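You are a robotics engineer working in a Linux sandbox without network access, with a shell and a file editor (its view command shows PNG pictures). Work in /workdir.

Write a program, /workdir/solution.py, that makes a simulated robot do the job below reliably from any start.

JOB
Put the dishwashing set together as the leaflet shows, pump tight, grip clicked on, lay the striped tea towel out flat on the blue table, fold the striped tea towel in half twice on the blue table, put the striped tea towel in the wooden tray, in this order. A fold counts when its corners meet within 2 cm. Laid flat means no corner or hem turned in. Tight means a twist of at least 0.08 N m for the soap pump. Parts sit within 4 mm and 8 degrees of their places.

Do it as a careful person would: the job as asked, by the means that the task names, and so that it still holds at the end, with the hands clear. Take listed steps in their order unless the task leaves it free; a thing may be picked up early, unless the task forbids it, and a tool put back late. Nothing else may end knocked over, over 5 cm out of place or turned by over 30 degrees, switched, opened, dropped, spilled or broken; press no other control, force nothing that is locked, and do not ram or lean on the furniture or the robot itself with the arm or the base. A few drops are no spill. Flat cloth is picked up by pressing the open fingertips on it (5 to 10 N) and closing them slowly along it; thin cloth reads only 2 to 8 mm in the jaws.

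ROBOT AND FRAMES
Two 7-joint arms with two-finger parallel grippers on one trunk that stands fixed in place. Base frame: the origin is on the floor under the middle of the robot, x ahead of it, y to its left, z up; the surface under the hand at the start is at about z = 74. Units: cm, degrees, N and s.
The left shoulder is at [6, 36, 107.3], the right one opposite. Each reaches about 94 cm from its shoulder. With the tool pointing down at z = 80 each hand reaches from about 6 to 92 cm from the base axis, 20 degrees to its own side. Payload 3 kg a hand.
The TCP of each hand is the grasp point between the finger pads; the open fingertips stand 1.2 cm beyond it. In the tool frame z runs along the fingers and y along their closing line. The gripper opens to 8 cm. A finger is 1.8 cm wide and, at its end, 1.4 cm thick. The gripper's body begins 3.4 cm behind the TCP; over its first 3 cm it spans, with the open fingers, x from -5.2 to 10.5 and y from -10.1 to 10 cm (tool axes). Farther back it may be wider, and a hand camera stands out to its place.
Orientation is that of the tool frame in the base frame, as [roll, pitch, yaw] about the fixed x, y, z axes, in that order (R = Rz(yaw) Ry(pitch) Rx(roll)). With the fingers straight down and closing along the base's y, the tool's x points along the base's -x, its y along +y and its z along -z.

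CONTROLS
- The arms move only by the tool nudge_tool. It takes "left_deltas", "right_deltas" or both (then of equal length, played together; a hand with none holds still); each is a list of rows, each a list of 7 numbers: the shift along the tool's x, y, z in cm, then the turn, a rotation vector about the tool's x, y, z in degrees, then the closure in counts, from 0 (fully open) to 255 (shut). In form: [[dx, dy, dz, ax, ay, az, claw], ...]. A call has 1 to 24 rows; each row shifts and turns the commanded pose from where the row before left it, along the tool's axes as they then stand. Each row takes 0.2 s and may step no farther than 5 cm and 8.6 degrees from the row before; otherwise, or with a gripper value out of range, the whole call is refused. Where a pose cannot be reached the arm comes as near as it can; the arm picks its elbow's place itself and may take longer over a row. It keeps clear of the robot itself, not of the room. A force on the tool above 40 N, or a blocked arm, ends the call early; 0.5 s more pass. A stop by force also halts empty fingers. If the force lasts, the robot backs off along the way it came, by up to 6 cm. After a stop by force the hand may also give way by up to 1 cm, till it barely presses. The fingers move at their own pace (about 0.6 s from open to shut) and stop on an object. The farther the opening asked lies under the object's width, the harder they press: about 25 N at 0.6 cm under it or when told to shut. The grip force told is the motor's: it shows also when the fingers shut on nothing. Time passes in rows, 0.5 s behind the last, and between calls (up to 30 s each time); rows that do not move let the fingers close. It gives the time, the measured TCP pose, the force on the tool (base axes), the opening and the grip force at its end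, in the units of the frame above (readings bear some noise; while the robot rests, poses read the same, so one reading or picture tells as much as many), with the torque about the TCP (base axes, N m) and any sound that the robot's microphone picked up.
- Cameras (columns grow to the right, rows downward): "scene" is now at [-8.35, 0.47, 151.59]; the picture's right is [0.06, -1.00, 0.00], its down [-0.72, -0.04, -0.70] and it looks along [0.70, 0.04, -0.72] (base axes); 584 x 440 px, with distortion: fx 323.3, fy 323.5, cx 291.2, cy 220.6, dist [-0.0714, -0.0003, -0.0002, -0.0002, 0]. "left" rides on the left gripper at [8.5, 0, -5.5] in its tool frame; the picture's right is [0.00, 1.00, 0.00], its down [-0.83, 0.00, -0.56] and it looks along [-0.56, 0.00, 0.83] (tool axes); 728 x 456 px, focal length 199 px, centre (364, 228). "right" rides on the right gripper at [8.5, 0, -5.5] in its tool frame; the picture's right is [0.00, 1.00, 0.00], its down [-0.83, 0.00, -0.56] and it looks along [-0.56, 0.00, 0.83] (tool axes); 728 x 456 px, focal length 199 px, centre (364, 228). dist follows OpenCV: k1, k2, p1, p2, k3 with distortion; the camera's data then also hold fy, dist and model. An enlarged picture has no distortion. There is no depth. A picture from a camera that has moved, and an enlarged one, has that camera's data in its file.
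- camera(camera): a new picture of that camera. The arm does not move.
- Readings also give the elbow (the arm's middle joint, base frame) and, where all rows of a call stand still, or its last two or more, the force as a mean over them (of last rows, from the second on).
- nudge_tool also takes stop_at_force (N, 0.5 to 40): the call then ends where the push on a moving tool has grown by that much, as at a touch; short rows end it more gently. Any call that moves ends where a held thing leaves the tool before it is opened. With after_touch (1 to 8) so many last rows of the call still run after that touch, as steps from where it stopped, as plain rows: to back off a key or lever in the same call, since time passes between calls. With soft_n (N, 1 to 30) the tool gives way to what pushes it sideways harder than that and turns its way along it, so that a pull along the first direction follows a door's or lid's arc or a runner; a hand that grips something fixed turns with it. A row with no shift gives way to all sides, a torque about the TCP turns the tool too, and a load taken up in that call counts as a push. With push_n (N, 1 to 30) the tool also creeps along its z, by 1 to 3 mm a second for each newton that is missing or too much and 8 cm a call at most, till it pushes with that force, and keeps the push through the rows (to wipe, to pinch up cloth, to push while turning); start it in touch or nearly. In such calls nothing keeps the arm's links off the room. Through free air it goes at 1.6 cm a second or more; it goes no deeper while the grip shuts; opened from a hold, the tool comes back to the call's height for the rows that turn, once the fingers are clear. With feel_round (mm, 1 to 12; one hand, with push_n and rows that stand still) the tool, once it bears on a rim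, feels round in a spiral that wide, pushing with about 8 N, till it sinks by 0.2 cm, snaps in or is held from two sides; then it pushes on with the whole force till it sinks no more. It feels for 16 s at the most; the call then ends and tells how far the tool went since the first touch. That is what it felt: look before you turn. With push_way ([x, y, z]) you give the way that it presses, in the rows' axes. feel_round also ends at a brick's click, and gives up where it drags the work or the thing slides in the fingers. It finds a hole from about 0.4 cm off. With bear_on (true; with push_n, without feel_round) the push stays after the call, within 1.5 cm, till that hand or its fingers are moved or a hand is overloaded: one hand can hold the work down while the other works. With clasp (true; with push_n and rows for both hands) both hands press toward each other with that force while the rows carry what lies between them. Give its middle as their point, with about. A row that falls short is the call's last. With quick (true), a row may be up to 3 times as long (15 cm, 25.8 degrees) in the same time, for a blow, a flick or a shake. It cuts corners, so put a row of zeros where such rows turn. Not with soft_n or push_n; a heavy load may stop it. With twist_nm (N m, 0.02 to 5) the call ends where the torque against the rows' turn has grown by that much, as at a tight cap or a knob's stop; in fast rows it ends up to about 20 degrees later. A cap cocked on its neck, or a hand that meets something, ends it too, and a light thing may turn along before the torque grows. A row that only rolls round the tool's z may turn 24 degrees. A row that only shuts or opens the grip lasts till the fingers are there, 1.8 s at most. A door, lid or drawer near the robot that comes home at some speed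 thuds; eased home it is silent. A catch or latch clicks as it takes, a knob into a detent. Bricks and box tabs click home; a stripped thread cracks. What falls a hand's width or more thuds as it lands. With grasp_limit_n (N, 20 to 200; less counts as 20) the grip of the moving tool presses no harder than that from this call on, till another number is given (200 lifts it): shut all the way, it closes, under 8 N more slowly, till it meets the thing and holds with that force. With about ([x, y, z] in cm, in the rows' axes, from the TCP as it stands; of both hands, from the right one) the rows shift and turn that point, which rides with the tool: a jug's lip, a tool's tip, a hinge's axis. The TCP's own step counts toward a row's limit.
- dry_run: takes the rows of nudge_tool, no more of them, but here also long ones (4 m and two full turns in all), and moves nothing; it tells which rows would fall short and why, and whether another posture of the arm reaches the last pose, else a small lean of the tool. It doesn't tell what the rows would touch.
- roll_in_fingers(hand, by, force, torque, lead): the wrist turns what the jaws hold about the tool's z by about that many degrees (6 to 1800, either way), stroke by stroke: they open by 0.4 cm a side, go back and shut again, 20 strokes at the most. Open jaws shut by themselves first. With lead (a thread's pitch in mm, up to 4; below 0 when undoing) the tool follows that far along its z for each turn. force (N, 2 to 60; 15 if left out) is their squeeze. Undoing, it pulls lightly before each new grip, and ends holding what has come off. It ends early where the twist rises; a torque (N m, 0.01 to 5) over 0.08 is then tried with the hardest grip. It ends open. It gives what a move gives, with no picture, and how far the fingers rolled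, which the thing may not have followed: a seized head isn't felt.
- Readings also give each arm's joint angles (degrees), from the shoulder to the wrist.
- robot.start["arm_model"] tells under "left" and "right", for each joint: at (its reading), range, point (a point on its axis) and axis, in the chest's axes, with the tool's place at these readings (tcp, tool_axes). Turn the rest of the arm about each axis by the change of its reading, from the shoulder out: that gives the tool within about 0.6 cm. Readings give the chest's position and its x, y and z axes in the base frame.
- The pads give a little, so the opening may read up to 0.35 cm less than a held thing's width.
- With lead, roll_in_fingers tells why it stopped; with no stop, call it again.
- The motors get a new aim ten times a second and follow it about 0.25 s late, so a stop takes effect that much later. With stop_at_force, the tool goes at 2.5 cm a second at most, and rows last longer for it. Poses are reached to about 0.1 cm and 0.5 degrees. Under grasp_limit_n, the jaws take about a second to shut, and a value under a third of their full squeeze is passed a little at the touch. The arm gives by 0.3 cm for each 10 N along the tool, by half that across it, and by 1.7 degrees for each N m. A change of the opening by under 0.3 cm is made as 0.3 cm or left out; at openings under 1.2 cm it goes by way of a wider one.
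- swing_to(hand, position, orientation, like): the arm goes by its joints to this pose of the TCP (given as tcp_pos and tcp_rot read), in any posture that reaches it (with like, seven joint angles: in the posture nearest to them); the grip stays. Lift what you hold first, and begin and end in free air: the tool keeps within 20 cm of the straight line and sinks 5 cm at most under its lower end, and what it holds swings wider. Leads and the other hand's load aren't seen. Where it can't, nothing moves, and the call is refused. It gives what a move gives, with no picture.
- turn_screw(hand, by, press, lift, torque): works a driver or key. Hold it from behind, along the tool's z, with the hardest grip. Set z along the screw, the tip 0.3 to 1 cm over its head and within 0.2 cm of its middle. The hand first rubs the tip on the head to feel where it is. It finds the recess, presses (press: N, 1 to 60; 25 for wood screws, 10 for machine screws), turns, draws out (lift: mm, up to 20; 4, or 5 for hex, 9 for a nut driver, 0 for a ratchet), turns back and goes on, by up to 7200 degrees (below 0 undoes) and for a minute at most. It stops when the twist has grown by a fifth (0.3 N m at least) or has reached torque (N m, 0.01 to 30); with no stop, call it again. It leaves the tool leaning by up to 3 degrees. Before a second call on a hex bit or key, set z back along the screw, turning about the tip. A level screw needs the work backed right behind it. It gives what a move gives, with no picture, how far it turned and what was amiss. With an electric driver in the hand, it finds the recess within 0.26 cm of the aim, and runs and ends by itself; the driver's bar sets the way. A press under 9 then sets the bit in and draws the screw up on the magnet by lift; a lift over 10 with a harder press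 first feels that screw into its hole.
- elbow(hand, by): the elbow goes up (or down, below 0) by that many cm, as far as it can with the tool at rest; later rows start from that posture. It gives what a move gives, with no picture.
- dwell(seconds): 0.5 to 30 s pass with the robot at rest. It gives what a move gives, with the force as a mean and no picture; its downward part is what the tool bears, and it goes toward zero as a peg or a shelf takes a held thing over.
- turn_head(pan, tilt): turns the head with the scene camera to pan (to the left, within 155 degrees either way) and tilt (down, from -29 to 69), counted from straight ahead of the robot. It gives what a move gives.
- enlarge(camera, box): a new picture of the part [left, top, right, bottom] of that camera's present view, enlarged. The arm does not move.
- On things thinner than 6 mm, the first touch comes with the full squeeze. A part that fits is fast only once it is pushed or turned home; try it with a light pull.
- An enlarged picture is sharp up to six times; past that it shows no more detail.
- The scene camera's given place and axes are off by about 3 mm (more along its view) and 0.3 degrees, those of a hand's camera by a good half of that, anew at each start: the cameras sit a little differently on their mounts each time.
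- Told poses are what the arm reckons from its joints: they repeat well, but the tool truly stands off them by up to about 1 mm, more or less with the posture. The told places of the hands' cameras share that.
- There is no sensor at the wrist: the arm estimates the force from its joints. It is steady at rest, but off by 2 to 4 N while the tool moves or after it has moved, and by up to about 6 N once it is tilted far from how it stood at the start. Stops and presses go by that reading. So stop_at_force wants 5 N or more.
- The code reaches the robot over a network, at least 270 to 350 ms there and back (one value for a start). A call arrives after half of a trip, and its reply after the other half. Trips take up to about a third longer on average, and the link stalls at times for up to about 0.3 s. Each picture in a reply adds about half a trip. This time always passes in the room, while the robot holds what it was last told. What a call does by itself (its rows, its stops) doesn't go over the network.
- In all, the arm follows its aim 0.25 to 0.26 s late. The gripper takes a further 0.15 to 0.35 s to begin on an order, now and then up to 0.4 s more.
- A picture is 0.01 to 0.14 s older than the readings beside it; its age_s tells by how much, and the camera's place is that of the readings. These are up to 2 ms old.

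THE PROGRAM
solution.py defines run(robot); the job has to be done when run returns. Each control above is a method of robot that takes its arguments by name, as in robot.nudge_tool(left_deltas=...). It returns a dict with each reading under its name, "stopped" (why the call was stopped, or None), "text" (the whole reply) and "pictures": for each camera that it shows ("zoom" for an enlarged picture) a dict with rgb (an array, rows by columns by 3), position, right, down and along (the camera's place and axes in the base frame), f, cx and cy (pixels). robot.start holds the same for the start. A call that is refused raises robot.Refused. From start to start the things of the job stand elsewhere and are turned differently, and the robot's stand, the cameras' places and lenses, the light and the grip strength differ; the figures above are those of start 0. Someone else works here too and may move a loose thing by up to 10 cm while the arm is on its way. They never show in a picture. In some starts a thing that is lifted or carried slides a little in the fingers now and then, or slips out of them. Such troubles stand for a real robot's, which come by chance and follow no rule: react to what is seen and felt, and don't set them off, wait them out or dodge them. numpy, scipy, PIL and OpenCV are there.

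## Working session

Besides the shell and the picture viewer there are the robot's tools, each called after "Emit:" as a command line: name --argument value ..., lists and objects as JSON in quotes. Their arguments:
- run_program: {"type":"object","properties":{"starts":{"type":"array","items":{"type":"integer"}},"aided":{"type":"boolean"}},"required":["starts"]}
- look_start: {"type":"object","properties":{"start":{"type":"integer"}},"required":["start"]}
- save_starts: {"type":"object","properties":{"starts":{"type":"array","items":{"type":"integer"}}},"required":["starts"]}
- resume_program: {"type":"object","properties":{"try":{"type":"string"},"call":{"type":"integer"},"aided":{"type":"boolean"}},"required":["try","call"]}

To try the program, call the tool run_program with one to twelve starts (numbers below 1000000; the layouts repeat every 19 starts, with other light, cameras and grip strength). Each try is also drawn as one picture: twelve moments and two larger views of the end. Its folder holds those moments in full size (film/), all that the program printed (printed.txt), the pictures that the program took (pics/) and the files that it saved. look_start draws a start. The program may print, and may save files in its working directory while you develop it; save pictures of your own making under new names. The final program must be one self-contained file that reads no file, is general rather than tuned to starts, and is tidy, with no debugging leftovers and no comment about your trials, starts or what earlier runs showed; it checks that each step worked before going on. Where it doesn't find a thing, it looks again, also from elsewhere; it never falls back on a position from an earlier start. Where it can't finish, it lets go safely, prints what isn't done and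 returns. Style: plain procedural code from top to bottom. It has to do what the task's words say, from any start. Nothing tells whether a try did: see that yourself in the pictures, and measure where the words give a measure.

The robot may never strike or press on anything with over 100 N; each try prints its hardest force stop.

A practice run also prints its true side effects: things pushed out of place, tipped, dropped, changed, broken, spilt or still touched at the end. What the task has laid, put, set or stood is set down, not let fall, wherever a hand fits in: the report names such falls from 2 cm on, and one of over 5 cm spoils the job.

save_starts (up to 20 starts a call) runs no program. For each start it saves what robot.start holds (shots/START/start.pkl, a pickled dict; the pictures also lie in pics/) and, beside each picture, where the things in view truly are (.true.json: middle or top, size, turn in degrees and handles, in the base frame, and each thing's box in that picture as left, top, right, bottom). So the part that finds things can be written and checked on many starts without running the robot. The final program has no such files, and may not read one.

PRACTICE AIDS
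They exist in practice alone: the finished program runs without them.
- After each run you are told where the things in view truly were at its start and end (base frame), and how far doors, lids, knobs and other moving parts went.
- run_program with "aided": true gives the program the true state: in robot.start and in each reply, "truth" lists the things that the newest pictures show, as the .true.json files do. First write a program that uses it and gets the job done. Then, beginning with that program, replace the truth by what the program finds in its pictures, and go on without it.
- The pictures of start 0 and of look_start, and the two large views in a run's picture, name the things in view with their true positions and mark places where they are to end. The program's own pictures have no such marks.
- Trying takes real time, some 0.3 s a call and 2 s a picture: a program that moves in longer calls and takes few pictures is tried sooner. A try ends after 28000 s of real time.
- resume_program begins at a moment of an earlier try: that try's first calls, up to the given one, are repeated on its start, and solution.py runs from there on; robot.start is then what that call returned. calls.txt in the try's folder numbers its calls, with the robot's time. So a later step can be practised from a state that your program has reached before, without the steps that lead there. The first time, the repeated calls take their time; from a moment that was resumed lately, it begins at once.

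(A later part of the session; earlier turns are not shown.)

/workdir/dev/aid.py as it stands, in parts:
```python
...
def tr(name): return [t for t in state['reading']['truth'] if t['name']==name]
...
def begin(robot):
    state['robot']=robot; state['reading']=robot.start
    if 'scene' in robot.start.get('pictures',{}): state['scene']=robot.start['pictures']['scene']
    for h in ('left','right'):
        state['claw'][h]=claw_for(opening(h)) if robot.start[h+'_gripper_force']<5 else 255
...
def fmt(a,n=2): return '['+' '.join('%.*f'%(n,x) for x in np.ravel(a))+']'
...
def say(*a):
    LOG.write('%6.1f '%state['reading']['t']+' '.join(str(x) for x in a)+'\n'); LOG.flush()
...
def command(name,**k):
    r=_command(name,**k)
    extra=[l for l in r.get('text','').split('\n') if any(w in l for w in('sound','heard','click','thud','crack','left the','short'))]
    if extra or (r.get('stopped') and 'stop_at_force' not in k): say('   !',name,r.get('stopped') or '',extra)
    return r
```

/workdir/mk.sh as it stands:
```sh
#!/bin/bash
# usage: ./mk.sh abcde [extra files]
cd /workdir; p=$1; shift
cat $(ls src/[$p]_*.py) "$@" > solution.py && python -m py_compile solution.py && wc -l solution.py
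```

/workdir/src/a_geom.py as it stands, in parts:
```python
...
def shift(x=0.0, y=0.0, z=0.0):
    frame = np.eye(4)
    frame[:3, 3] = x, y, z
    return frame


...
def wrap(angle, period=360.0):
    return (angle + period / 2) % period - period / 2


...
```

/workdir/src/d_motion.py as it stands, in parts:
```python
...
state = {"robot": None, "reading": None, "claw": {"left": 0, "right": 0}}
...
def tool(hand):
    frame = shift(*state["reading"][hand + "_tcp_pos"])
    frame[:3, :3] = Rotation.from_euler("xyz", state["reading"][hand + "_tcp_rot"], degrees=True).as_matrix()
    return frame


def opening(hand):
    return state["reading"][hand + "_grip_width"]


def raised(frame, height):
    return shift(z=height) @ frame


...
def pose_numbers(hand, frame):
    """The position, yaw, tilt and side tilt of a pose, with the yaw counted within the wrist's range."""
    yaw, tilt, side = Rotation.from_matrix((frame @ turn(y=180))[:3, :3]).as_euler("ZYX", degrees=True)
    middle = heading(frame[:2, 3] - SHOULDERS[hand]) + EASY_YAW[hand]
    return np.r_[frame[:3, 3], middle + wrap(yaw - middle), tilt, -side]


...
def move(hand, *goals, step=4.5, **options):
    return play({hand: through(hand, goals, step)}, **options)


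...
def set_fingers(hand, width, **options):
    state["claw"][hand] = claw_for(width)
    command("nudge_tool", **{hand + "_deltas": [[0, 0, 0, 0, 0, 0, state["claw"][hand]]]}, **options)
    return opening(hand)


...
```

```bash
cd /workdir && cat src/g_take.py src/h_set.py dev/aid.py dev/e6.py dev/e7.py
```

```text
# ---------------------------------------------------------------- taking and carrying parts (left hand)

ANY_YAW = range(0, 360, 10)
STAND_OFF = 7.0

# How each part is held: the heights of the grasp point in its frame, its width there, the tool's yaws and tilts.
HOLDS = {
    "insert": ((3.7, 4.6), 0.3, (0, 180), (0, 15, -15, 30, -30)),
    "pink pad": ((4.3, 5.2), 6.4, (90, 270), (0, 15, -15, 30, -30)),
    "blue pad": ((4.3, 5.2), 6.4, (90, 270), (0, 15, -15, 30, -30)),
    "bottle": ((7.3,), 4.8, ANY_YAW, (0, 15, -15)),
    "pump": ((1.1,), 3.6, ANY_YAW, (-55, -62, -70, -78, 78, 70)),
    "cup": ((3.1,), 5.2, ANY_YAW, (0, 12, -12)),
    "cake": ((1.95,), 4.2, ANY_YAW, (0, 12, -12)),
    "brush head": ((3.3,), 4.0, ANY_YAW, (0, 15, -15)),
    "brush grip": ((2.9,), 3.6, ANY_YAW, (0, 15, -15)),
}


def gape(name, margin):
    return min(HOLDS[name][1] + 2 * margin, 8.0)


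def own_points(names):
    return np.concatenate([np.zeros((0, 3))] + [apply(world["things"][name], MODELS[name]["points"]) for name in names])


def roomy(poses, name, margin, touched):
    """The tool poses that leave room round the hand, best first, each (merit, pose). The fingers may meet the touched things."""
    fingers = finger_boxes(HOLDS[name][1], gape(name, margin))
    points, own, rated = obstacles(name, *touched), own_points(touched), []
    for pose in poses:
        if abs(wrist_turn("left", pose)) < 140 and pose[2, 2] < -0.15:
            room = room_at(pose, fingers, points, own)
            if room > 0.25:
                rated.append((min(room, 1.3) - abs(wrist_turn("left", pose)) / 400 - abs(pose[2, 1]), pose))
    return sorted(rated, key=lambda option: -option[0])


def first_in_reach(rated):
    """The best of the rated poses that the arm can get to."""
    for merit, pose in rated[:8]:
        above = pose @ shift(z=-STAND_OFF)
        if within_reach("left", [raised(above, max(tool("left")[2, 3] - above[2, 3], 0)), above, pose]):
            return merit, pose
    return None


def spares_spout(grasp):
    points = MODELS["pump"]["points"]
    return clearance(grasp, finger_boxes(3.6, gape("pump", 0.8)), points[points[:, 2] > 3]) > 0.25


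def plan_carry(name, kinds, seat, under):
    """The tool poses for taking the part and for putting it on the seat, or None. Grasps of one kind suit the seat alike."""
    options = []
    for rank, grasps in enumerate(kinds):
        takes = roomy([world["things"][name] @ grasp for grasp in grasps if name != "pump" or spares_spout(grasp)], name, 0.8, [name])
        puts = takes and roomy([seat @ grasp for grasp in grasps], name, 0.4, under)
        if puts:
            options.append((takes[0][0] + puts[0][0] - 0.1 * rank, takes, puts))
            if options[-1][0] > 1.8:
                break
    for _, takes, puts in sorted(options, key=lambda option: -option[0]):
        take, put = first_in_reach(takes), first_in_reach(puts)
        if take and put:
            note("plan", name, take, put)
            return take[1], put[1]
    return None


def is_round(name):
    frame = world["things"][name]
    return RESTS[name][0][1] is ROUND and frame[2, 2] > 0.9


def still_there(name):
    """Looks at a thing from where the left hand is, and notes its place exactly if it is about where it was."""
    view = look("left", middle_of(name), radius_of(name) + 1.5)
    ways = table_ways(ROUND if is_round(name) else RESTS[name][0][1])
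    score, frame = judge([view], name, world["things"][name], ways, bodies(name), (1.0, 0.5, 0.2, 0.1))
    note("recheck", name, score, frame)
    if score > FOUND:
        world["things"][name] = frame
    return score > FOUND


def approach(name, choose):
    """Brings the open hand before the part, wherever it is by then. Gives the poses for taking and putting it."""
    for _ in range(5):
        take, put = choose()
        planned = world["things"][name]
        state["claw"]["left"] = claw_for(gape(name, 0.8))
        travel("left", take @ shift(z=-STAND_OFF))
        if not still_there(name):
            look_for(name)
            continue
        corrected = world["things"][name] @ inverse(planned) @ take
        if np.linalg.norm(corrected[:3, 3] - take[:3, 3]) < 0.5:
            return corrected, put
    raise Setback(f"the {name} did not stay in one place")


def grip_part(name, take):
    """Goes in from the stand-off and shuts the fingers. Gives the part's frame in the tool's."""
    move("left", take @ shift(z=-STAND_OFF + 1))
    if move("left", take, step=0.5, stop_at_force=10):
        move("left", tool("left") @ shift(z=-STAND_OFF))
        raise Setback(f"the hand met something on its way to the {name}")
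    held = inverse(tool("left")) @ world["things"][name]
    grasp_point = apply(inverse(world["things"][name]), take[:3, 3])
    width = set_fingers("left", 0, grasp_limit_n=30)
    note("grip", name)
    if not max(HOLDS[name][1] - 0.6, 0.1) < width < HOLDS[name][1] + 0.3:
        let_go(name, 0.8)
        raise Setback(f"the fingers shut to {width} cm on the {name}")
    return shift(y=-apply(held, grasp_point)[1]) @ held


def let_go(name, margin=0.4):
    set_fingers("left", gape(name, margin))
    move("left", tool("left") @ shift(z=-2), step=1.0)
    move("left", tool("left") @ shift(z=2 - STAND_OFF))


def holds(name):
    return opening("left") > max(HOLDS[name][1] - 1.0, 0.1)


def carry(name, held, goal):
    """Lifts the part and takes it over everything to the tool pose."""
    move("left", raised(tool("left"), 1.5), step=0.75)
    try:
        travel("left", goal, load_box(name, inverse(held)), [name])
    finally:
        world["things"][name] = tool("left") @ held
    if not holds(name):
        raise Setback(f"the {name} slipped out of the fingers")


def held_now(name, held, view):
    """The part's frame in the tool's, as the view shows it: it may have slid along the pads or turned between them."""
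    hand = tool("left")
    frame = hand @ held
    spin = hand[:3, 1] * 5
    ways = [[*0.3 * hand[:3, 0], 0, 0, 0], [*0.3 * hand[:3, 2], 0, 0, 0], [*np.cross(np.radians(spin), frame[:3, 3] - hand[:3, 3]), *spin]]
    kept = judge([view], name, frame, ways, [], (0.1,))
    slid = max((judge([view], name, frame, ways, [], (spread, 0.6, 0.25, 0.1)) for spread in (1, 2, 3)), key=lambda match: match[0])
    note("held", name, held, kept, slid)
    return inverse(hand) @ (slid if slid[0] > kept[0] + 0.08 else kept)[1]


# ---------------------------------------------------------------- the dishwashing set

# Each part's seat in the organizer's frame; the height of the rim that it has to pass; how far over its seat the
# fingers, which do not fit in with it, let it go; and the things under it.
SEATS = {
    "insert": ((SQUARE_WELL, 0, WELL_FLOOR), 3.0, 0.0, ["organizer"]),
    "pink pad": ((SQUARE_WELL, 1.7, WELL_FLOOR + 0.4), 5.6, 0.0, ["organizer", "insert"]),
    "blue pad": ((SQUARE_WELL, -1.7, WELL_FLOOR + 0.4), 6.4, 0.0, ["organizer", "insert"]),
    "bottle": ((BOTTLE_WELL, 0, WELL_FLOOR), 3.0, 0.0, ["organizer"]),
    "pump": ((BOTTLE_WELL, 0, WELL_FLOOR + 9.0), 18.2, 0.2, ["bottle"]),
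    "cup": ((CUP_WELL, 0, WELL_FLOOR), 3.0, 0.25, ["organizer"]),
    "cake": ((CUP_WELL, 0, WELL_FLOOR + 0.4), 3.9, 1.8, ["organizer", "cup"]),
    "brush head": ((CUP_WELL, 0, WELL_FLOOR + 1.6), 3.9, 0.0, ["cup", "cake"]),
    "brush grip": ((CUP_WELL, 0, WELL_FLOOR + 5.2), 7.2, 0.0, ["brush head"]),
}


def seat_of(name):
    return world["things"]["organizer"] @ shift(*SEATS[name][0])


def grasp_kinds(name):
    heights, _, yaws, tilts = HOLDS[name]
    if name == "pump" and world["things"]["pump"][2, 2] > 0.9:
        heights, tilts = (1.95,), (0,)
    return [[pointing_down([0, 0, height], yaw, tilt) for yaw in yaws] for tilt in tilts for height in heights]


def plan_seating(name):
    plan = plan_carry(name, grasp_kinds(name), raised(seat_of(name), SEATS[name][2]), SEATS[name][3])
    if plan is None:
        raise Setback(f"the hand has no room to take the {name} to its place")
    return plan


def over_seat(name, held, put):
    """The tool pose nearest to put in which the held part is in line with its seat, where it is let go."""
    seat = raised(seat_of(name), SEATS[name][2])
    yaw = heading((inverse(seat) @ put @ held)[:2, 1]) - 90
    return seat @ turn(z=yaw if HOLDS[name][2] is ANY_YAW else 180 * round(yaw / 180)) @ inverse(held)


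def bring_to_seat(name):
    """Takes the part and lowers it on to its seat. It is still held then."""
    take, put = approach(name, lambda: plan_seating(name))
    held = grip_part(name, take)
    depth = SEATS[name][1] - SEATS[name][0][2] - SEATS[name][2]
    carry(name, held, raised(over_seat(name, held, put), depth + 2.5))
    for attempt in range(3):
        view = look("left", (middle_of(name) + seat_of(name)[:3, 3]) / 2, 9)
        held = held_now(name, held, view)
        world["things"][name] = tool("left") @ held
        score, frame = judge([view], "organizer", world["things"]["organizer"], table_ways(range(0, 360, 6)), bodies("organizer"), (0.6, 0.3, 0.1))
        note("target", "organizer", score, frame)
        world["things"]["organizer"] = frame
        goal = over_seat(name, held, put)
        move("left", raised(goal, depth + 0.8), step=1.0)
        move("left", raised(goal, depth + 0.4), step=0.4)
        note("above", name)
        move("left", raised(goal, 0.05), step=0.25, stop_at_force=6)
        short = tool("left")[2, 3] - goal[2, 3]
        world["things"][name] = tool("left") @ held
        note("lowered", name, short)
        if short < max(min(depth / 2, 1.1), 0.4) or name == "brush grip":
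            return held
        move("left", raised(goal, depth + 2.5), step=1.0)
    raise Setback(f"the {name} did not go into its place")


NAMES={'stoneware organizer':'organizer','drain insert':'insert','amber soap bottle':'bottle','brush cup':'cup','dish soap cake':'cake','pot brush head':'brush head','pot brush grip':'brush grip','pump stand':'stand'}
def tr(name): return [t for t in state['reading']['truth'] if t['name']==name]
def brief(t): return (t['centre'],t['yaw'],t['tilt'])
def show(tag,h='left'):
    r=state['reading']; n=pose_numbers(h,tool(h))
    print(tag,'t',r['t'],np.round(n,2).tolist(),'F',r[h+'_contact_force'],'T',r[h+'_ft_torque'],'w',r[h+'_grip_width'],r[h+'_gripper_force'],r['stopped'] or '',[l for l in r['text'].split('\n') if 'sound' in l or 'heard' in l or 'felt' in l] or '')
def joints(h='left'): return state['reading'][h+'_joint angles']
def zoom_box(c,P,rad,W,H):
    u,v=project(c,P); z=(np.array(P)-c['position'])@c['along']
    hh=min(max(c['f']*rad/z,H/12),H/2); hw=hh*W/H
    u=np.clip(u,hw,W-hw); v=np.clip(v,hh,H-hh)
    return [int(b) for b in (u-hw,v-hh,u+hw,v+hh)]
def zoom_hand(h,P,rad):
    T=tool(h); R=T[:3,:3]
    c=dict(position=apply(T,[8.5,0,-5.5]),right=R@[0,1,0],down=R@[-.827,0,-.562],along=R@[-.562,0,.827],f=198.9,cx=364,cy=228)
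    return state['robot'].enlarge(camera=h,box=zoom_box(c,P,rad,728,456))['pictures']['zoom']
def zoom_scene(P,rad):
    c={k:np.array(v) for k,v in state['scene'].items() if k in('position','right','down','along','f','cx','cy')}
    return state['robot'].enlarge(camera='scene',box=zoom_box(c,P,rad,584,440))['pictures']['zoom']
def aided_world():
    W=world['things']; W.clear(); pads=[]
    for t in state['reading']['truth']:
        if t['name'] in NAMES: W[NAMES[t['name']]]=shift(*t['centre'][:2],t['foot_top_z'][0])@turn(z=t['yaw'])
        if t['name']=='scouring pad': pads.append(shift(*t['centre'][:2],t['foot_top_z'][0])@turn(z=t['yaw']))
        if t['name']=='leaflet':
            F=shift(*t['centre'][:2],74)@turn(z=t['yaw'])
            world['fixed']=apply(F,[[a,-9.65+s*.4,s] for a in np.arange(-21,21.1,1.) for s in np.arange(0,26.6,1.)])
        if t['name']=='striped tea towel':
            c=np.array(t['corners'])[:,:2]; m=c.mean(0)
            world['towel']=np.array([[*(m+(a+(b-a)*s-m)*k),74+h] for a,b in zip(c,np.roll(c,1,0)) for s in np.linspace(0,1,12) for k,h in ((1,1),(1,3),(.7,5),(.3,7))])
    if len(pads)==2: W['pink pad'],W['blue pad']=pads
    for t in tr('soap pump'): state['pump']=t
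def begin(robot):
    state['robot']=robot; state['reading']=robot.start
    if 'scene' in robot.start.get('pictures',{}): state['scene']=robot.start['pictures']['scene']
    for h in ('left','right'):
        state['claw'][h]=claw_for(opening(h)) if robot.start[h+'_gripper_force']<5 else 255
TRUE={v:k for k,v in NAMES.items()}; TRUE.update({'pink pad':'scouring pad','blue pad':'scouring pad','pump':'soap pump','tray':'wooden tray'})
VERB={'find':0,'recheck':0,'plan':0,'grip':0,'above':0}
def truth_of(name,frame):
    c=middle_of(name,frame); T=[t for t in state['reading'].get('truth',[]) if t['name']==TRUE.get(name) and 'centre' in t]
    return (min(T,key=lambda t:np.linalg.norm(c-t['centre'])),c) if T else (None,c)
def err(name,frame):
    if frame is None: return 'none'
    t,c=truth_of(name,frame)
    if t is None: return '@'+fmt(c)
    e=c-t['centre']; s='e'+fmt(e)
    if name in('organizer','insert','pink pad','blue pad'): s+=' y%.1f'%wrap(heading(frame[:,0])-t['yaw'],360 if name=='organizer' else 180)
    if t['tilt']>1 : s+=' tilt%d/%d'%(t['tilt'],np.degrees(np.arccos(np.clip(frame[2,2],-1,1))))
    return s
def fmt(a,n=2): return '['+' '.join('%.*f'%(n,x) for x in np.ravel(a))+']'
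LOG=open('log.txt','w')
def say(*a):
    LOG.write('%6.1f '%state['reading']['t']+' '.join(str(x) for x in a)+'\n'); LOG.flush()
def sounds():
    r=state['reading']; return {k:v for k,v in r.items() if 'sound' in k or 'heard' in k or 'felt' in k or 'feel' in k} or ''
def note(kind,*a):
    r=state['reading']
    if kind in('find','recheck','target'): say(kind,a[0],'%.2f'%a[1],err(a[0],a[2]))
    elif kind=='calibrate': say(kind,fmt(a[0][2:]),fmt(a[1],3))
    elif kind=='plan': say(kind,a[0],*['%.2f %s'%(m,fmt(pose_numbers('left',p),0)) for m,p in a[1:]])
    elif kind=='grip': say(kind,a[0],opening('left'),r['left_gripper_force'],'q',fmt(joints(),0))
    elif kind=='held':
        name,held,kept,slid=a; H=tool('left'); d=inverse(H)@slid[1]@inverse(held)
        say(kind,name,'w',opening('left'),'kin',err(name,H@held),'kept %.2f'%kept[0],'slid %.2f'%slid[0],err(name,slid[1]),'d',fmt(d[:3,3]),'%.1f'%rotation_vector(d)[1])
    elif kind in('above','lowered','seated'):
        t,_=truth_of(a[0],world['things'][a[0]]); o=tr('stoneware organizer'); rel=''
        if t and o: rel=fmt(apply(inverse(shift(*o[0]['centre'][:2],74)@turn(z=o[0]['yaw'])),t['centre']))+' yaw %d tilt %d'%(t['yaw']-o[0]['yaw'],t['tilt'])
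        say(kind,a[0],*['%.2f'%x for x in a[1:]],rel,'F',r['left_contact_force'],r['stopped'] or '')
    else: say(kind,*a)
_command=command
def command(name,**k):
    r=_command(name,**k)
    extra=[l for l in r.get('text','').split('\n') if any(w in l for w in('sound','heard','click','thud','crack','left the','short'))]
    if extra or (r.get('stopped') and 'stop_at_force' not in k): say('   !',name,r.get('stopped') or '',extra)
    return r
def run(robot):
    begin(robot)
    survey()
    for name in ('insert','pink pad','blue pad','bottle','pump','cup','cake','brush head','brush grip'):
        try:
            held=bring_to_seat(name)
            if name=='brush grip':
                for k in range(2):
                    r=command('nudge_tool',left_deltas=[[0,0,0,0,0,0,255]]*8,push_n=15+15*k); note('lowered',name,0); say(r['text'][-600:])
            let_go(name,.8 if name=='pump' else .4)
            if name!='pump': world['things'][name]=seat_of(name)@turn(z=heading((inverse(seat_of(name))@world['things'][name])[:2,0]))
            v=look('left',middle_of(name),7); move('left',tool('left')); note('seated',name)
        except Setback as e:
            say('SETBACK',e)
            if state['claw']['left']==255 and holds(name): break
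    park('left'); look('scene',middle_of('organizer'),14)
def run(robot):
    begin(robot); state['claw']['left']=255
    def rep(tag):
        r=state['reading']; p=tr('soap pump'); b=tr('amber soap bottle')
        say(tag,fmt(pose_numbers('left',tool('left'))),'F',r['left_contact_force'],'T',r['left_ft_torque'],'w',opening('left'),[brief(t) for t in p+b],r['stopped'] or '',[l for l in r['text'].split('\n') if 'allow' in l])
    rep('start')
    command('nudge_tool',left_deltas=[[0,0,0,0,0,0,255]]*3,push_n=10); rep('push')
    for stroke in range(4):
        for k in range(3):
            r=command('nudge_tool',left_deltas=[[0,0,0,0,0,7.5,255]]*8,push_n=10,twist_nm=.25); rep('turn')
            if r['stopped']: break
        if r['stopped']: break
        set_fingers('left',5.2); T=tool('left'); rep('open'); move('left',raised(T,5)); move('left',raised(T,5)@turn(z=-180)); move('left',T@turn(z=-180)); set_fingers('left',0); rep('regrip')
    say(r['text'])
    for k in range(2):
        r=command('nudge_tool',left_deltas=[[0,0,0,0,0,2,255]]*8,push_n=20,twist_nm=.3); rep('more')
    set_fingers('left',5.2); move('left',raised(tool('left'),7)); rep('end')
```

```bash
cd /workdir && ls runs && sed -n 70,95p runs/010_start5/calls.txt | cut -c1-200; cat runs/011_start5/log.txt | cut -c1-330 | head -30; cat tools.py vt.py
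```

```text
002_start0
003_start0
004_start0
005_start0
006_start14
006_start4
006_start7
007_start14
007_start4
007_start7
008_start1
008_start14
008_start15
008_start17
008_start18
008_start2
008_start3
008_start4
008_start5
008_start9
009_start1
010_start17
010_start2
010_start5
011_start5
70 146.0 s dry_run
71 146.4 s dry_run
72 148.6 s nudge_tool
73 149.0 s enlarge
74 150.3 s nudge_tool
75 153.7 s nudge_tool
76 155.2 s nudge_tool
77 156.6 s nudge_tool
78 158.7 s nudge_tool
79 159.0 s enlarge
80 160.7 s nudge_tool
81 161.9 s nudge_tool
82 167.6 s nudge_tool
83 170.0 s nudge_tool
84 171.4 s nudge_tool
85 172.8 s nudge_tool
86 174.1 s nudge_tool
87 174.4 s enlarge
88 175.6 s nudge_tool
89 176.5 s dry_run
90 176.8 s dry_run
91 179.3 s nudge_tool
92 179.7 s enlarge
93 181.0 s nudge_tool
94 184.2 s nudge_tool
95 186.2 s nudge_tool
 170.0 start [59.63 39.48 86.17 -46.00 -0.00 -0.10] F [-0.7, -0.5, 0.7] T [0.08, -0.07, 0.11] w 3.48 [([58.7, 39.6, 83.2], -95.0, 0), ([59.6, 39.5, 80.1], -77.0, 0)]  ["left joints allow a turn about the tool's z of: [200.0, -210.0]"]
 171.4 push [59.65 39.46 86.01 -46.00 -0.10 -0.10] F [-1.7, 0.4, 9.4] T [-0.04, -0.1, 0.1] w 3.48 [([58.7, 39.6, 83.0], -95.0, 0), ([59.6, 39.5, 80.1], -77.0, 0)]  ["left joints allow a turn about the tool's z of: [200.0, -210.0]"]
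 173.8 turn [59.64 39.47 85.96 -106.00 0.40 -0.10] F [-0.3, -0.6, 11.1] T [-0.04, 0.26, -0.01] w 3.48 [([59.3, 40.4, 83.0], -155.0, 0), ([59.7, 39.5, 80.1], -78.0, 0)]  ["left joints allow a turn about the tool's z of: [140.0, -270.0]"]
 176.3 turn [59.66 39.52 85.89 -166.00 0.30 -0.00] F [-0.9, -1.1, 9.1] T [0.06, 0.17, 0.08] w 3.48 [([60.2, 40.3, 82.9], 146.0, 0), ([59.7, 39.6, 80.1], -78.0, 0)]  ["left joints allow a turn about the tool's z of: [80.0, -330.0]"]
 178.7 turn [59.66 39.51 85.85 134.10 -0.20 0.20] F [-3.1, -0.3, 10.1] T [-0.14, 0.1, -0.07] w 3.48 [([60.6, 39.4, 82.9], 86.0, 0), ([59.7, 39.5, 80.1], -79.0, 0)]  ["left joints allow a turn about the tool's z of: [20.0, -360.0]"]
 181.0 open [59.64 39.52 85.86 134.10 -0.20 0.10] F [-1.5, -1.0, 0.0] T [0.04, 0.03, -0.02] w 5.18 [([60.6, 39.5, 82.9], 86.0, 0), ([59.7, 39.6, 80.1], -79.0, 0)]  ["left joints allow a turn about the tool's z of: [20.0, -360.0]"]
 184.2    ! nudge_tool  ['left hand out of reach, approached as far as the arm can: row 4 (row 4: joint 7 at its end (1 is at the shoulder); short by 0.0 cm and 6.0 degrees)']
 185.4    ! nudge_tool  ['left hand out of reach, approached as far as the arm can: row 1 (row 1: joint 2, 7 at its end (1 is at the shoulder); short by 0.2 cm and 7.0 degrees)']
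 187.1 regrip [59.54 39.44 90.49 107.90 0.00 0.10] F [-0.2, 0.1, -0.2] T [-0.04, 0.09, -0.09] w 0.0 [([60.6, 39.5, 82.9], 86.0, 0), ([59.7, 39.6, 80.1], -79.0, 0)]  ["left joints allow a turn about the tool's z of: [0.0, -320.0]"]
 188.1    ! nudge_tool  ['left hand out of reach, approached as far as the arm can: row 1 (row 1: joint 2, 7 at its end (1 is at the shoulder); short by 0.0 cm and 7.0 degrees)']
 188.1 turn [59.54 39.44 90.49 107.90 0.00 0.10] F [-0.3, -0.1, 0.0] T [-0.02, 0.08, -0.09] w 0.0 [([60.6, 39.5, 82.9], 86.0, 0), ([59.7, 39.6, 80.1], -79.0, 0)]  ["left joints allow a turn about the tool's z of: [0.0, -320.0]"]
 189.1    ! nudge_tool  ['left hand out of reach, approached as far as the arm can: row 1 (row 1: joint 2, 7 at its end (1 is at the shoulder); short by 0.0 cm and 7.0 degrees)']
 189.1 turn [59.44 39.24 90.50 107.90 0.00 0.10] F [-0.4, 1.1, 0.0] T [-0.08, 0.12, -0.07] w 0.0 [([60.6, 39.5, 82.9], 86.0, 0), ([59.7, 39.6, 80.1], -79.0, 0)]  ["left joints allow a turn about the tool's z of: [0.0, -320.0]"]
 190.1    ! nudge_tool  ['left hand out of reach, approached as far as the arm can: row 1 (row 1: joint 2, 7 at its end (1 is at the shoulder); short by 0.0 cm and 8.0 degrees)']
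 190.1 turn [59.45 39.25 90.50 107.90 0.00 0.10] F [-0.4, 1.1, 0.0] T [-0.08, 0.12, -0.07] w 0.0 [([60.6, 39.5, 82.9], 86.0, 0), ([59.7, 39.6, 80.1], -79.0, 0)]  ["left joints allow a turn about the tool's z of: [0.0, -320.0]"]
 191.8 open [59.45 39.25 90.50 107.90 0.00 0.10] F [-0.3, 1.1, 0.1] T [-0.08, 0.14, -0.07] w 5.19 [([60.6, 39.5, 82.9], 86.0, 0), ([59.7, 39.6, 80.1], -79.0, 0)]  ["left joints allow a turn about the tool's z of: [0.0, -320.0]"]
 194.0    ! nudge_tool  ['left hand out of reach, approached as far as the arm can: row 1 (row 1: joint 2, 7 at its end (1 is at the shoulder); short by 0.1 cm and 8.0 degrees)']
 195.1    ! nudge_tool  ['left hand out of reach, approached as far as the arm can: row 1 (row 1: joint 2, 7 at its end (1 is at the shoulder); short by 0.2 cm and 8.0 degrees)']
 196.7 regrip [59.33 39.02 95.47 106.90 -0.00 0.10] F [-0.2, 0.6, -1.0] T [-0.05, -0.04, 0.05] w 0.0 [([60.6, 39.5, 82.9], 86.0, 0), ([59.7, 39.6, 80.1], -79.0, 0)]  ["left joints allow a turn about the tool's z of: [0.0, -320.0]"]
 197.8    ! nudge_tool  ['left hand out of reach, approached as far as the arm can: row 1 (row 1: joint 2, 7 at its end (1 is at the shoulder); short by 0.0 cm and 7.0 degrees)']
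 197.8 turn [59.33 39.02 95.47 106.90 -0.00 0.10] F [-0.2, 0.8, -0.9] T [-0.05, -0.04, 0.05] w 0.0 [([60.6, 39.5, 82.9], 86.0, 0), ([59.7, 39.6, 80.1], -79.0, 0)]  ["left joints allow a turn about the tool's z of: [0.0, -320.0]"]
 198.8    ! nudge_tool  ['left hand out of reach, approached as far as the arm can: row 1 (row 1: joint 2, 7 at its end (1 is at the shoulder); short by 0.0 cm and 7.0 degrees)']
 198.8 turn [59.20 38.79 95.47 106.90 -0.50 0.30] F [0.4, 0.5, -0.5] T [0.03, 0.03, 0.06] w 0.0 [([60.6, 39.5, 82.9], 86.0, 0), ([59.7, 39.6, 80.1], -79.0, 0)]  ["left joints allow a turn about the tool's z of: [0.0, -320.0]"]
 199.8    ! nudge_tool  ['left hand out of reach, approached as far as the arm can: row 1 (row 1: joint 2, 7 at its end (1 is at the shoulder); short by 0.0 cm and 8.0 degrees)']
 199.8 turn [59.20 38.79 95.46 106.90 -0.40 0.30] F [0.4, 0.7, -0.7] T [0.01, 0.03, 0.06] w 0.0 [([60.6, 39.5, 82.9], 86.0, 0), ([59.7, 39.6, 80.1], -79.0, 0)]  ["left joints allow a turn about the tool's z of: [0.0, -320.0]"]
 201.2 open [59.20 38.79 95.46 106.50 -0.40 0.30] F [1.2, 0.8, -0.9] T [-0.01, 0.16, 0.07] w 5.22 [([60.6, 39.5, 82.9], 86.0, 0), ([59.7, 39.6, 80.1], -79.0, 0)]  ["left joints allow a turn about the tool's z of: [0.0, -320.0]"]
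 203.5    ! nudge_tool  ['left hand out of reach, approached as far as the arm can: row 1 (row 1: joint 2, 7 at its end (1 is at the shoulder); short by 0.0 cm and 8.0 degrees)']
 204.6    ! nudge_tool  ['left hand out of reach, approached as far as the arm can: row 1 (row 1: joint 2, 7 at its end (1 is at the shoulder); short by 0.2 cm and 8.0 degrees)']
 206.2 regrip [59.19 38.85 100.44 106.00 -0.30 0.30] F [-0.6, -1.0, -1.1] T [0.1, 0.06, -0.1] w 0.0 [([60.6, 39.5, 82.9], 86.0, 0), ([59.7, 39.6, 80.1], -79.0, 0)]  ["left joints allow a turn about the tool's z of: [0.0, -330.0]"]
 207.2    ! nudge_tool  ['left hand out of reach, approached as far as the arm can: row 1 (row 1: joint 2, 7 at its end (1 is at the shoulder); short by 0.0 cm and 7.0 degrees)']
import pickle, json, numpy as np, cv2, glob
def truth(s):
    out={}
    for c in ('scene','left','right'):
        seen={}
        for t in json.load(open(f'/workdir/shots/{s}/pics/000_{c}.true.json'))['things']:
            k=t['name']; 
            key=(k,tuple(t.get('centre',t.get('top'))))
            out[key]=t
    return list(out.values())
def sheet(files,out,cols=3,scale=1.0):
    ims=[cv2.imread(f) if isinstance(f,str) else f for f in files]
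    ims=[cv2.resize(i,None,fx=scale,fy=scale,interpolation=cv2.INTER_AREA if scale<1 else cv2.INTER_CUBIC) for i in ims]
    h=max(i.shape[0] for i in ims); w=max(i.shape[1] for i in ims)
    rows=(len(ims)+cols-1)//cols
    S=np.zeros((rows*h,cols*w,3),np.uint8)
    for k,i in enumerate(ims):
        S[k//cols*h:k//cols*h+i.shape[0],k%cols*w:k%cols*w+i.shape[1]]=i
    cv2.imwrite(out,S)
def load(f):
    c={k:(np.array(v) if isinstance(v,list) else v) for k,v in json.load(open(f.replace('.png','.json'))).items()}
    c['rgb']=cv2.imread(f)[:,:,::-1].copy(); return c
def proj(c,P):
    d=np.asarray(P,float)-c['position']
    z=d@c['along']; x=d@c['right']/z; y=d@c['down']/z
    if 'dist' in c:
        r2=x*x+y*y; s=1+c['dist'][0]*r2+c['dist'][1]*r2*r2; x=x*s; y=y*s
    return np.stack([c['cx']+c['f']*x,c['cy']+c.get('fy',c['f'])*y],-1)
def rect(c,o,a,b,ra,rb,s=40,grid=True,gain=1.0):
    A,B=np.meshgrid(np.arange(ra[0],ra[1],1/s),np.arange(rb[1],rb[0],-1/s))
    uv=proj(c,np.array(o)+A[...,None]*np.array(a)+B[...,None]*np.array(b)).astype(np.float32)
    im=cv2.remap(c['rgb'][:,:,::-1].copy(),uv[...,0],uv[...,1],cv2.INTER_CUBIC)
    im=(255*(im/255.)**(1/gain)).astype(np.uint8)
    if grid:
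        ov=im.copy()
        for x in range(int(np.ceil(ra[0])),int(ra[1])+1):
            u=int(round((x-ra[0])*s)); cv2.line(ov,(u,0),(u,im.shape[0]),(0,255,255),1); cv2.putText(im,str(x),(u+2,12),0,.4,(0,255,255))
        for y in range(int(np.ceil(rb[0])),int(rb[1])+1):
            v=int(round((rb[1]-y)*s)); cv2.line(ov,(0,v),(im.shape[1],v),(0,255,255),1); cv2.putText(im,str(y),(2,v-2),0,.4,(0,255,255))
        im=cv2.addWeighted(im,.75,ov,.25,0)
    return im
# vision test helpers
import glob, json, sys, time, numpy as np, cv2
import tools
def lib(*parts):
    g={}
    for f in sorted(glob.glob('/workdir/src/*.py')):
        if not parts or f.split('/')[-1][0] in parts: exec(compile(open(f).read(),f,'exec'),g)
    return g
NAMES={'stoneware organizer':'organizer','drain insert':'insert','amber soap bottle':'bottle','brush cup':'cup','dish soap cake':'cake','pot brush head':'brush head','pot brush grip':'brush grip','pump stand':'stand','soap pump':'pump'}
def draw(g,view,shape,frame,others=(),img=None,col=(0,255,0),k=1):
    im=view['rgb'][:,:,::-1].copy() if img is None else img
    P,_=g['outline'](view,shape,frame,others)
    for u,v in g['project'](view,P):
        cv2.circle(im,(int((u*k-.5)*16),int((v*k-.5)*16)),14,col,-1,cv2.LINE_AA,4)
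    return im
def crop(g,view,shape,frame,size=360,gamma=1.0,others=(),pad=1.15):
    uv=g['project'](view,g['apply'](frame,shape['points']))
    c=(uv.min(0)+uv.max(0))/2; h=np.ptp(uv,axis=0).max()/2*pad
    k=size/2/h
    M=np.array([[k,0,size/2-k*c[0]+.5*k-.5],[0,k,size/2-k*c[1]+.5*k-.5]])
    im=cv2.warpAffine(view['rgb'][:,:,::-1].copy(),M,(size,size),flags=cv2.INTER_CUBIC)
    im=(255*(im/255.)**gamma).astype(np.uint8)
    P,_=g['outline'](view,shape,frame,others)
    for u,v in (g['project'](view,P)-c)*k+size/2:
        cv2.circle(im,(int((u-.5)*16),int((v-.5)*16)),12,(0,255,0),-1,cv2.LINE_AA,4)
    return im
def view(g,f):
    v=tools.load(f); v['shades']=g['shades'](v['rgb']); v['blockers']=[]; return v

def tool_of(c):
    A=np.c_[c['right'],c['down'],c['along']]@np.linalg.inv(np.array([[0,1,0],[-.827,0,-.562],[-.562,0,.827]]).T)
    U,_,V=np.linalg.svd(A); T=np.eye(4); T[:3,:3]=U@V; T[:3,3]=c['position']-T[:3,:3]@[8.5,0,-5.5]; return T
def hand_view(g,f,w=8):
    c=tools.load(f); return g['as_view'](c,[(g['hand_model'](w),tool_of(c))])
```

```bash
cd /workdir && cat > dev/e8.py <<'E'
def run(robot):
    begin(robot); state['claw']['left']=255
    def rep(tag):
        r=state['reading']; p=tr('soap pump'); b=tr('amber soap bottle'); o=tr('stoneware organizer')
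        say(tag,fmt(pose_numbers('left',tool('left'))[:4]),'F',r['left_contact_force'],'T',r['left_ft_torque'],'w',opening('left'),[(t['centre'][2],t['yaw']) for t in p+b+o],r['stopped'] or '')
    def roll(deg,**k):
        n=int(abs(deg)/23)+1
        return command('nudge_tool',left_deltas=[[0,0,0,0,0,deg/n,state['claw']['left']]]*n,**k)
    rep('start')
    set_fingers('left',5.2); T=tool('left'); move('left',raised(T,5)); roll(-180); move('left',raised(tool('left'),-5)); set_fingers('left',0,grasp_limit_n=30); rep('regrip')
    for stroke in range(4):
        command('nudge_tool',left_deltas=[[0,0,0,0,0,0,255]]*3,push_n=10); rep('push')
        for k in range(6):
            r=command('nudge_tool',left_deltas=[[0,0,0,0,0,7.5,255]]*8+[[0,0,0,0,0,0,255]]*3,push_n=10); rep('turn')
        set_fingers('left',5.2); rep('open'); T=tool('left'); move('left',raised(T,5)); roll(-360); move('left',raised(tool('left'),-5)); set_fingers('left',0); rep('regrip')
    for p in (20,30):
        for k in range(3):
            r=command('nudge_tool',left_deltas=[[0,0,0,0,0,2,255]]*8+[[0,0,0,0,0,0,255]]*3,push_n=p); rep('more%d'%p)
    say(r['text'])
    set_fingers('left',5.2); move('left',raised(tool('left'),7)); rep('end')
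E
./mk.sh a-h dev/aid.py dev/e8.py
```

```text
1101 solution.py
```

Emit:
resume_program --try "010_start5" --call 83 --aided true

```text
start 5: the program ran to its end; ended at 324 s after 61 calls; force stops 1, the hardest at 41 N; side effects: none; picture: runs/012_start5/film.png
truly, at the start (base frame, cm): stoneware organizer middle [61.5, 32.1, 75.5], turned -76.0 degrees; drain insert middle [60.1, 5.3, 76.3], turned 55.0 degrees; scouring pad middle [52.7, 47.8, 76.5], turned -7.0 degrees; scouring pad middle [36.2, 34.3, 76.5], turned 120.0 degrees; amber soap bottle middle [47.6, 30.0, 79.1], turned -81.0 degrees; brush cup middle [45.3, 54.6, 75.4], turned -76.0 degrees; dish soap cake middle [49.4, 11.0, 74.6], turned 120.0 degrees; pot brush head middle [39.0, 2.0, 76.3], turned 55.0 degrees; soap pump middle [46.2, 39.8, 81.5], turned -89.0 degrees; pot brush grip middle [50.8, 20.6, 75.8], turned -172.0 degrees; striped tea towel middle [56.4, -10.0, 76.6], its own corners [[58.9, -8.7, 74.4], [70.2, -6.3, 75.8], [55.7, -4.3, 76.8], [48.8, -19.1, 74.1]], 17% lying open; blue table top [59.9, 0.0, 74.0], turned -90.0 degrees; tray top [50.0, -37.0, 74.5], turned -90.0 degrees; pump stand middle [47.1, 39.8, 78.2], turned -89.0 degrees; leaflet middle [80.2, 28.7, 87.3], turned -90.0 degrees
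truly, at the end (base frame, cm): stoneware organizer middle [61.5, 32.1, 75.5], turned -76.0 degrees; drain insert middle [62.9, 25.9, 77.3], turned 104.0 degrees; scouring pad middle [52.6, 47.8, 76.5], turned -7.0 degrees; scouring pad middle [36.2, 34.3, 76.5], turned 120.0 degrees; amber soap bottle middle [59.6, 39.4, 80.1], turned -162.0 degrees; brush cup middle [45.3, 54.6, 75.4], turned -76.0 degrees; dish soap cake middle [49.4, 11.0, 74.6], turned 120.0 degrees; pot brush head middle [39.0, 2.0, 76.3], turned 55.0 degrees; soap pump middle [59.6, 40.3, 82.4], turned -180.0 degrees; pot brush grip middle [50.8, 20.6, 75.8], turned -172.0 degrees; striped tea towel middle [56.4, -10.0, 76.6], its own corners [[58.9, -8.7, 74.4], [70.2, -6.3, 75.8], [55.7, -4.3, 76.8], [48.8, -19.1, 74.1]], 17% lying open; blue table top [59.9, 0.0, 74.0], turned -90.0 degrees; tray top [50.0, -37.0, 74.5], turned -90.0 degrees; pump stand middle [47.1, 39.8, 78.2], turned -89.0 degrees; leaflet middle [80.2, 28.7, 87.3], turned -90.0 degrees
```

```bash
cd /workdir && cat runs/012_start5/log.txt | cut -c1-230
```

```text
 170.0 start [59.63 39.48 86.17 -46.00] F [-0.7, -0.5, 0.7] T [0.08, -0.07, 0.11] w 3.48 [(83.2, -95.0), (80.1, -77.0), (75.5, -76.0)] 
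 178.5 regrip [59.60 39.50 86.13 134.10] F [-0.2, -1.4, 0.2] T [0.14, 0.08, 0.05] w 3.46 [(83.1, -95.0), (80.1, -77.0), (75.5, -76.0)] 
 179.9 push [59.69 39.49 86.10 134.10] F [-2.6, -1.5, 11.3] T [0.12, 0.23, 0.04] w 3.46 [(83.0, -95.0), (80.1, -77.0), (75.5, -76.0)] 
 183.0 turn [59.67 39.49 86.06 73.80] F [-0.7, -0.7, 9.4] T [0.12, 0.17, -0.02] w 3.46 [(83.0, -155.0), (80.1, -79.0), (75.5, -76.0)] 
 186.0 turn [59.72 39.52 86.02 14.10] F [-2.0, 0.8, 10.1] T [-0.2, 0.04, -0.05] w 3.46 [(82.9, 145.0), (80.1, -79.0), (75.5, -76.0)] 
 189.1 turn [59.69 39.50 85.95 -45.80] F [-1.4, -1.1, 10.1] T [-0.11, 0.16, -0.06] w 3.46 [(82.9, 85.0), (80.1, -79.0), (75.5, -76.0)] 
 192.1 turn [59.70 39.55 85.91 -106.10] F [-0.2, 0.2, 9.1] T [-0.04, 0.29, -0.03] w 3.46 [(82.8, 25.0), (80.1, -80.0), (75.5, -76.0)] 
 195.2 turn [59.77 39.54 85.85 -166.00] F [-1.1, -0.6, 10.2] T [0.0, 0.09, -0.04] w 3.46 [(82.8, -35.0), (80.1, -80.0), (75.5, -76.0)] 
 198.2 turn [59.73 39.50 85.80 134.10] F [0.0, 0.2, 10.2] T [0.01, 0.26, -0.04] w 3.46 [(82.7, -94.0), (80.1, -80.0), (75.5, -76.0)] 
 200.1 open [59.74 39.51 85.81 134.10] F [1.4, 0.8, -1.3] T [-0.13, 0.17, 0.05] w 5.16 [(82.8, -94.0), (80.1, -80.0), (75.5, -76.0)] 
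 209.2 regrip [59.58 39.53 85.32 134.10] F [0.4, -0.7, 0.1] T [0.09, 0.23, 0.13] w 3.48 [(82.8, -95.0), (80.1, -81.0), (75.5, -76.0)] 
 210.6 push [59.61 39.54 85.32 134.10] F [-2.0, -1.1, 11.7] T [0.07, 0.38, 0.15] w 3.48 [(82.7, -95.0), (80.1, -81.0), (75.5, -76.0)] 
 213.6 turn [59.72 39.56 85.26 73.90] F [-0.9, -0.2, 9.6] T [-0.04, 0.02, -0.09] w 3.48 [(82.7, -155.0), (80.1, -81.0), (75.5, -76.0)] 
 216.7 turn [59.75 39.47 85.21 13.90] F [1.3, 0.4, 9.3] T [-0.1, 0.08, -0.02] w 3.48 [(82.6, 145.0), (80.1, -81.0), (75.5, -76.0)] 
 219.7 turn [59.75 39.43 85.16 -45.90] F [-0.7, -2.0, 10.2] T [-0.04, 0.21, -0.11] w 3.48 [(82.6, 85.0), (80.1, -81.0), (75.5, -76.0)] 
 222.7 turn [59.69 39.49 85.12 -106.10] F [-0.1, -2.0, 9.3] T [0.11, 0.34, 0.04] w 3.48 [(82.5, 25.0), (80.1, -82.0), (75.5, -76.0)] 
 225.8 turn [59.63 39.51 85.08 -166.10] F [-1.4, -0.2, 8.3] T [-0.04, 0.14, 0.01] w 3.48 [(82.5, -35.0), (80.1, -82.0), (75.5, -76.0)] 
 228.9 turn [59.67 39.55 85.04 134.20] F [-0.6, -0.7, 9.4] T [-0.18, 0.22, 0.0] w 3.48 [(82.4, -95.0), (80.1, -89.0), (75.5, -76.0)] 
 230.5 open [59.67 39.54 85.05 134.10] F [0.7, -0.8, 1.2] T [0.01, 0.17, 0.02] w 5.18 [(82.5, -95.0), (80.1, -89.0), (75.5, -76.0)] 
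 239.4 regrip [59.70 39.59 85.00 134.10] F [-0.9, 0.3, 10.4] T [-0.05, -0.01, -0.02] w 3.48 [(82.5, -94.0), (80.1, -89.0), (75.5, -76.0)] 
 240.8 push [59.70 39.59 85.00 134.10] F [-1.0, 0.2, 10.3] T [-0.04, -0.02, -0.01] w 3.48 [(82.5, -94.0), (80.1, -89.0), (75.5, -76.0)] 
 243.9 turn [59.76 39.53 85.00 73.90] F [-0.3, -1.1, 11.2] T [0.15, -0.11, 0.1] w 3.48 [(82.4, -155.0), (80.1, -146.0), (75.5, -76.0)] 
 246.9 turn [59.73 39.48 85.01 14.10] F [-0.4, -2.2, 10.6] T [-0.07, 0.04, -0.13] w 3.48 [(82.5, 146.0), (80.1, 154.0), (75.5, -76.0)] 
 250.0 turn [59.70 39.41 85.00 -46.00] F [0.3, -0.9, 8.9] T [-0.23, 0.37, 0.04] w 3.48 [(82.5, 86.0), (80.1, 94.0), (75.5, -76.0)] 
 253.0 turn [59.60 39.48 85.02 -105.90] F [-2.8, 0.2, 11.2] T [0.08, 0.25, 0.08] w 3.48 [(82.4, 26.0), (80.1, 35.0), (75.5, -76.0)] 
 256.0 turn [59.62 39.50 85.02 -166.00] F [-3.4, -0.9, 10.2] T [0.06, 0.22, 0.04] w 3.48 [(82.4, -34.0), (80.1, -24.0), (75.5, -76.0)] 
 259.1 turn [59.70 39.55 85.00 133.90] F [-1.7, 2.2, 9.4] T [-0.02, 0.09, 0.11] w 3.48 [(82.4, -94.0), (80.1, -84.0), (75.5, -76.0)] 
 261.4 open [59.70 39.54 85.02 133.90] F [0.4, 0.2, -0.5] T [0.0, 0.2, 0.07] w 5.18 [(82.5, -94.0), (80.1, -84.0), (75.5, -76.0)] 
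 268.5    ! nudge_tool stopped in row 2 (left hand): the force on the tool passed its limit at 41 N (the readings are from after the stop); the commanded pose is now the measured one []
 270.2 regrip [59.65 39.56 89.45 133.90] F [0.0, 0.0, -0.3] T [-0.05, 0.12, -0.06] w 2.15 [(82.5, -93.0), (80.1, -82.0), (75.5, -76.0)] 
 271.6 push [59.74 39.56 89.44 133.90] F [-1.6, -2.3, 10.1] T [0.0, 0.12, 0.03] w 2.15 [(82.5, -93.0), (80.1, -82.0), (75.5, -76.0)] 
 274.6 turn [59.76 39.51 89.41 73.90] F [-0.8, -1.5, 10.6] T [0.1, 0.03, -0.01] w 2.18 [(82.5, -153.0), (80.2, -142.0), (75.5, -76.0)] 
 277.7 turn [59.68 39.54 89.42 13.80] F [-0.8, -0.3, 9.2] T [-0.2, 0.19, 0.0] w 2.15 [(82.5, 147.0), (80.2, 158.0), (75.5, -76.0)] 
 280.7 turn [59.72 39.59 89.39 -46.10] F [-2.9, -0.4, 10.8] T [-0.04, 0.14, -0.09] w 2.15 [(82.5, 87.0), (80.1, 101.0), (75.5, -76.0)] 
 283.8 turn [59.80 39.61 89.32 -105.90] F [-0.2, 0.7, 9.7] T [-0.09, 0.02, -0.1] w 2.15 [(82.4, 27.0), (80.1, 41.0), (75.5, -76.0)] 
 286.8 turn [59.83 39.54 89.31 -166.00] F [-2.1, -0.5, 13.0] T [-0.13, 0.03, -0.05] w 2.15 [(82.4, -33.0), (80.1, -19.0), (75.5, -76.0)] 
 289.8 turn [59.76 39.51 89.34 134.00] F [-1.0, -1.6, 11.0] T [-0.07, 0.02, 0.15] w 2.18 [(82.5, -93.0), (80.1, -77.0), (75.5, -76.0)] 
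 291.9 open [59.81 39.55 89.36 134.00] F [0.8, -0.7, -0.2] T [0.03, 0.15, 0.01] w 5.17 [(82.5, -93.0), (80.1, -78.0), (75.5, -76.0)] 
 301.5 regrip [59.72 39.65 88.88 133.90] F [0.1, -0.6, 1.6] T [0.11, 0.07, -0.02] w 2.21 [(82.5, -96.0), (80.2, -81.0), (75.5, -76.0)] 
 304.6 more20 [59.86 39.57 88.83 118.00] F [-2.3, -1.1, 20.3] T [0.02, -0.08, 0.1] w 2.2 [(82.5, -111.0), (80.1, -93.0), (75.5, -76.0)] 
 307.7 more20 [59.84 39.58 88.84 102.20] F [-1.5, -3.8, 19.7] T [0.18, 0.12, 0.09] w 2.2 [(82.5, -127.0), (80.2, -109.0), (75.5, -76.0)] 
 310.8 more20 [59.90 39.61 88.84 86.00] F [-2.4, -2.1, 19.3] T [0.06, -0.16, 0.0] w 2.2 [(82.5, -143.0), (80.2, -125.0), (75.5, -76.0)] 
 313.8 more30 [59.89 39.49 88.41 70.40] F [-2.9, -2.2, 29.3] T [0.07, 0.09, 0.07] w 2.21 [(82.5, -154.0), (80.2, -136.0), (75.5, -76.0)] 
 316.8 more30 [59.92 39.57 88.36 54.20] F [-4.2, -2.5, 30.5] T [0.07, 0.01, 0.1] w 2.2 [(82.5, -168.0), (80.2, -151.0), (75.5, -76.0)] 
 319.9 more30 [59.96 39.56 88.34 38.00] F [-2.9, -0.9, 28.6] T [0.03, -0.09, 0.08] w 2.21 [(82.5, 176.0), (80.2, -166.0), (75.5, -76.0)] 
 319.9 t: 319.9
left_tcp_pos: [59.96, 39.56, 88.34]
left_tcp_rot: [-179.9, 0.4, -142.0]
left_contact_force: [-2.9, -0.9, 28.6]
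left_mean force: [-3.14, -1.73, 29.57]
left_ft_torque: [0.03, -0.09, 0.08]
left_grip_width: 2.21
left_gripper_force: 30.9
left_joint angles: [24.8, 17.6, -28.1, 129.1, 13.9, 35.8, 24.5]
left_elbow: [22.61, 32.6, 135.19]
right_tcp_pos: [29.8, -58.08, 112.05]
right_tcp_rot: [-180.0, 0.1, 179.9]
right_contact_force: [0.0, -0.7, -1.8]
right_mean force: [0.05, -0.7, -1.72]
right_ft_torque: [0.08, -0.09, 0.01]
right_grip_width: 8.0
right_gripper_force: 0.1
right_joint angles: [2.6, -53.9, -35.1, 148.1, -28.0, 81.2, -15.2]
right_elbow: [-15.3, -41.69, 131.4]
left joints allow a turn about the tool's z of: [250.0, -120.0]
chest position: [-0.05, -0.05, 107.29]
chest axes: [[1.0, 0.0, 0.0007], [0.0, 1.0, 0.0004], [-0.0007, -0.0004, 1.0]]
head pan, tilt: [-0.9, 50.6]
stops so far: 1, the hardest at 41 N
 323.6 end [59.74 39.62 93.89 37.90] F [0.0, 0.0, -0.8] T [0.05, 0.15, -0.11] w 5.21 [(82.4, -180.0), (80.1, -162.0), (75.5, -76.0)] 
```

```bash
cd /workdir && sed -n 100,118p runs/012_start5/calls.txt | cut -c1-100; head -3 runs/012_start5/calls.txt; ls runs/012_start5; cat > dev/e9.py <<'E'
def run(robot):
    begin(robot); state['claw']['left']=255
    say(tr('soap pump'),tr('amber soap bottle'))
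    def rep(tag):
        r=state['reading']; p=tr('soap pump'); b=tr('amber soap bottle'); o=tr('stoneware organizer')
        say(tag,fmt(pose_numbers('left',tool('left'))[2:4]),'F',r['left_contact_force'][2],'T',r['left_ft_torque'][2],'w',opening('left'),'pump',p[0]['centre'][2],'bottle',b[0]['yaw'],'rel',wrap(p[0]['yaw']-b[0]['yaw']),(r['stopped'] or '')[:150])
    def roll(deg,**k):
        n=int(abs(deg)/23)+1
        return command('nudge_tool',left_deltas=[[0,0,0,0,0,deg/n,state['claw']['left']]]*n,**k)
    rep('start')
    T=tool('left')@shift(z=-0.3)
    for push in (5,15,30):
        set_fingers('left',5.2); move('left',raised(T,5)); roll(-(130-pose_numbers('left',tool('left'))[3])%360-360 if push==5 else -gone); T=shift(*T[:3,3])@shift(*-tool('left')[:3,3])@tool('left'); move('left',T); set_fingers('left',0,grasp_limit_n=60); rep('regrip')
        gone=0
        command('nudge_tool',left_deltas=[[0,0,0,0,0,0,255]]*3,push_n=push); rep('push%d'%push)
        y0=pose_numbers('left',tool('left'))[3]
        for tw in (0.06,0.1,0.15,0.2,0.3,0.45,None,None,None):
            r=command('nudge_tool',left_deltas=[[0,0,0,0,0,2,255]]*8,push_n=push,**({'twist_nm':tw} if tw else {})); rep('tw %s'%tw)
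            set_fingers('left',4.6); set_fingers('left',0)
        gone=y0-pose_numbers('left',tool('left'))[3]
    set_fingers('left',5.2); move('left',raised(tool('left'),7)); rep('end')
E
./mk.sh a-h dev/aid.py dev/e9.py
```

```text
100 209.2 s nudge_tool
101 210.6 s nudge_tool
102 213.6 s nudge_tool
103 216.7 s nudge_tool
104 219.7 s nudge_tool
105 222.7 s nudge_tool
106 225.8 s nudge_tool
107 228.9 s nudge_tool
108 230.5 s nudge_tool
109 231.8 s nudge_tool
110 236.4 s nudge_tool
111 237.7 s nudge_tool
112 239.4 s nudge_tool
113 240.8 s nudge_tool
114 243.9 s nudge_tool
115 246.9 s nudge_tool
116 250.0 s nudge_tool
117 253.0 s nudge_tool
118 256.0 s nudge_tool
1 5.5 s nudge_tool
2 5.8 s enlarge
3 10.7 s nudge_tool
calls.txt
film
film.png
log.txt
printed.txt
solution.py
1102 solution.py
```

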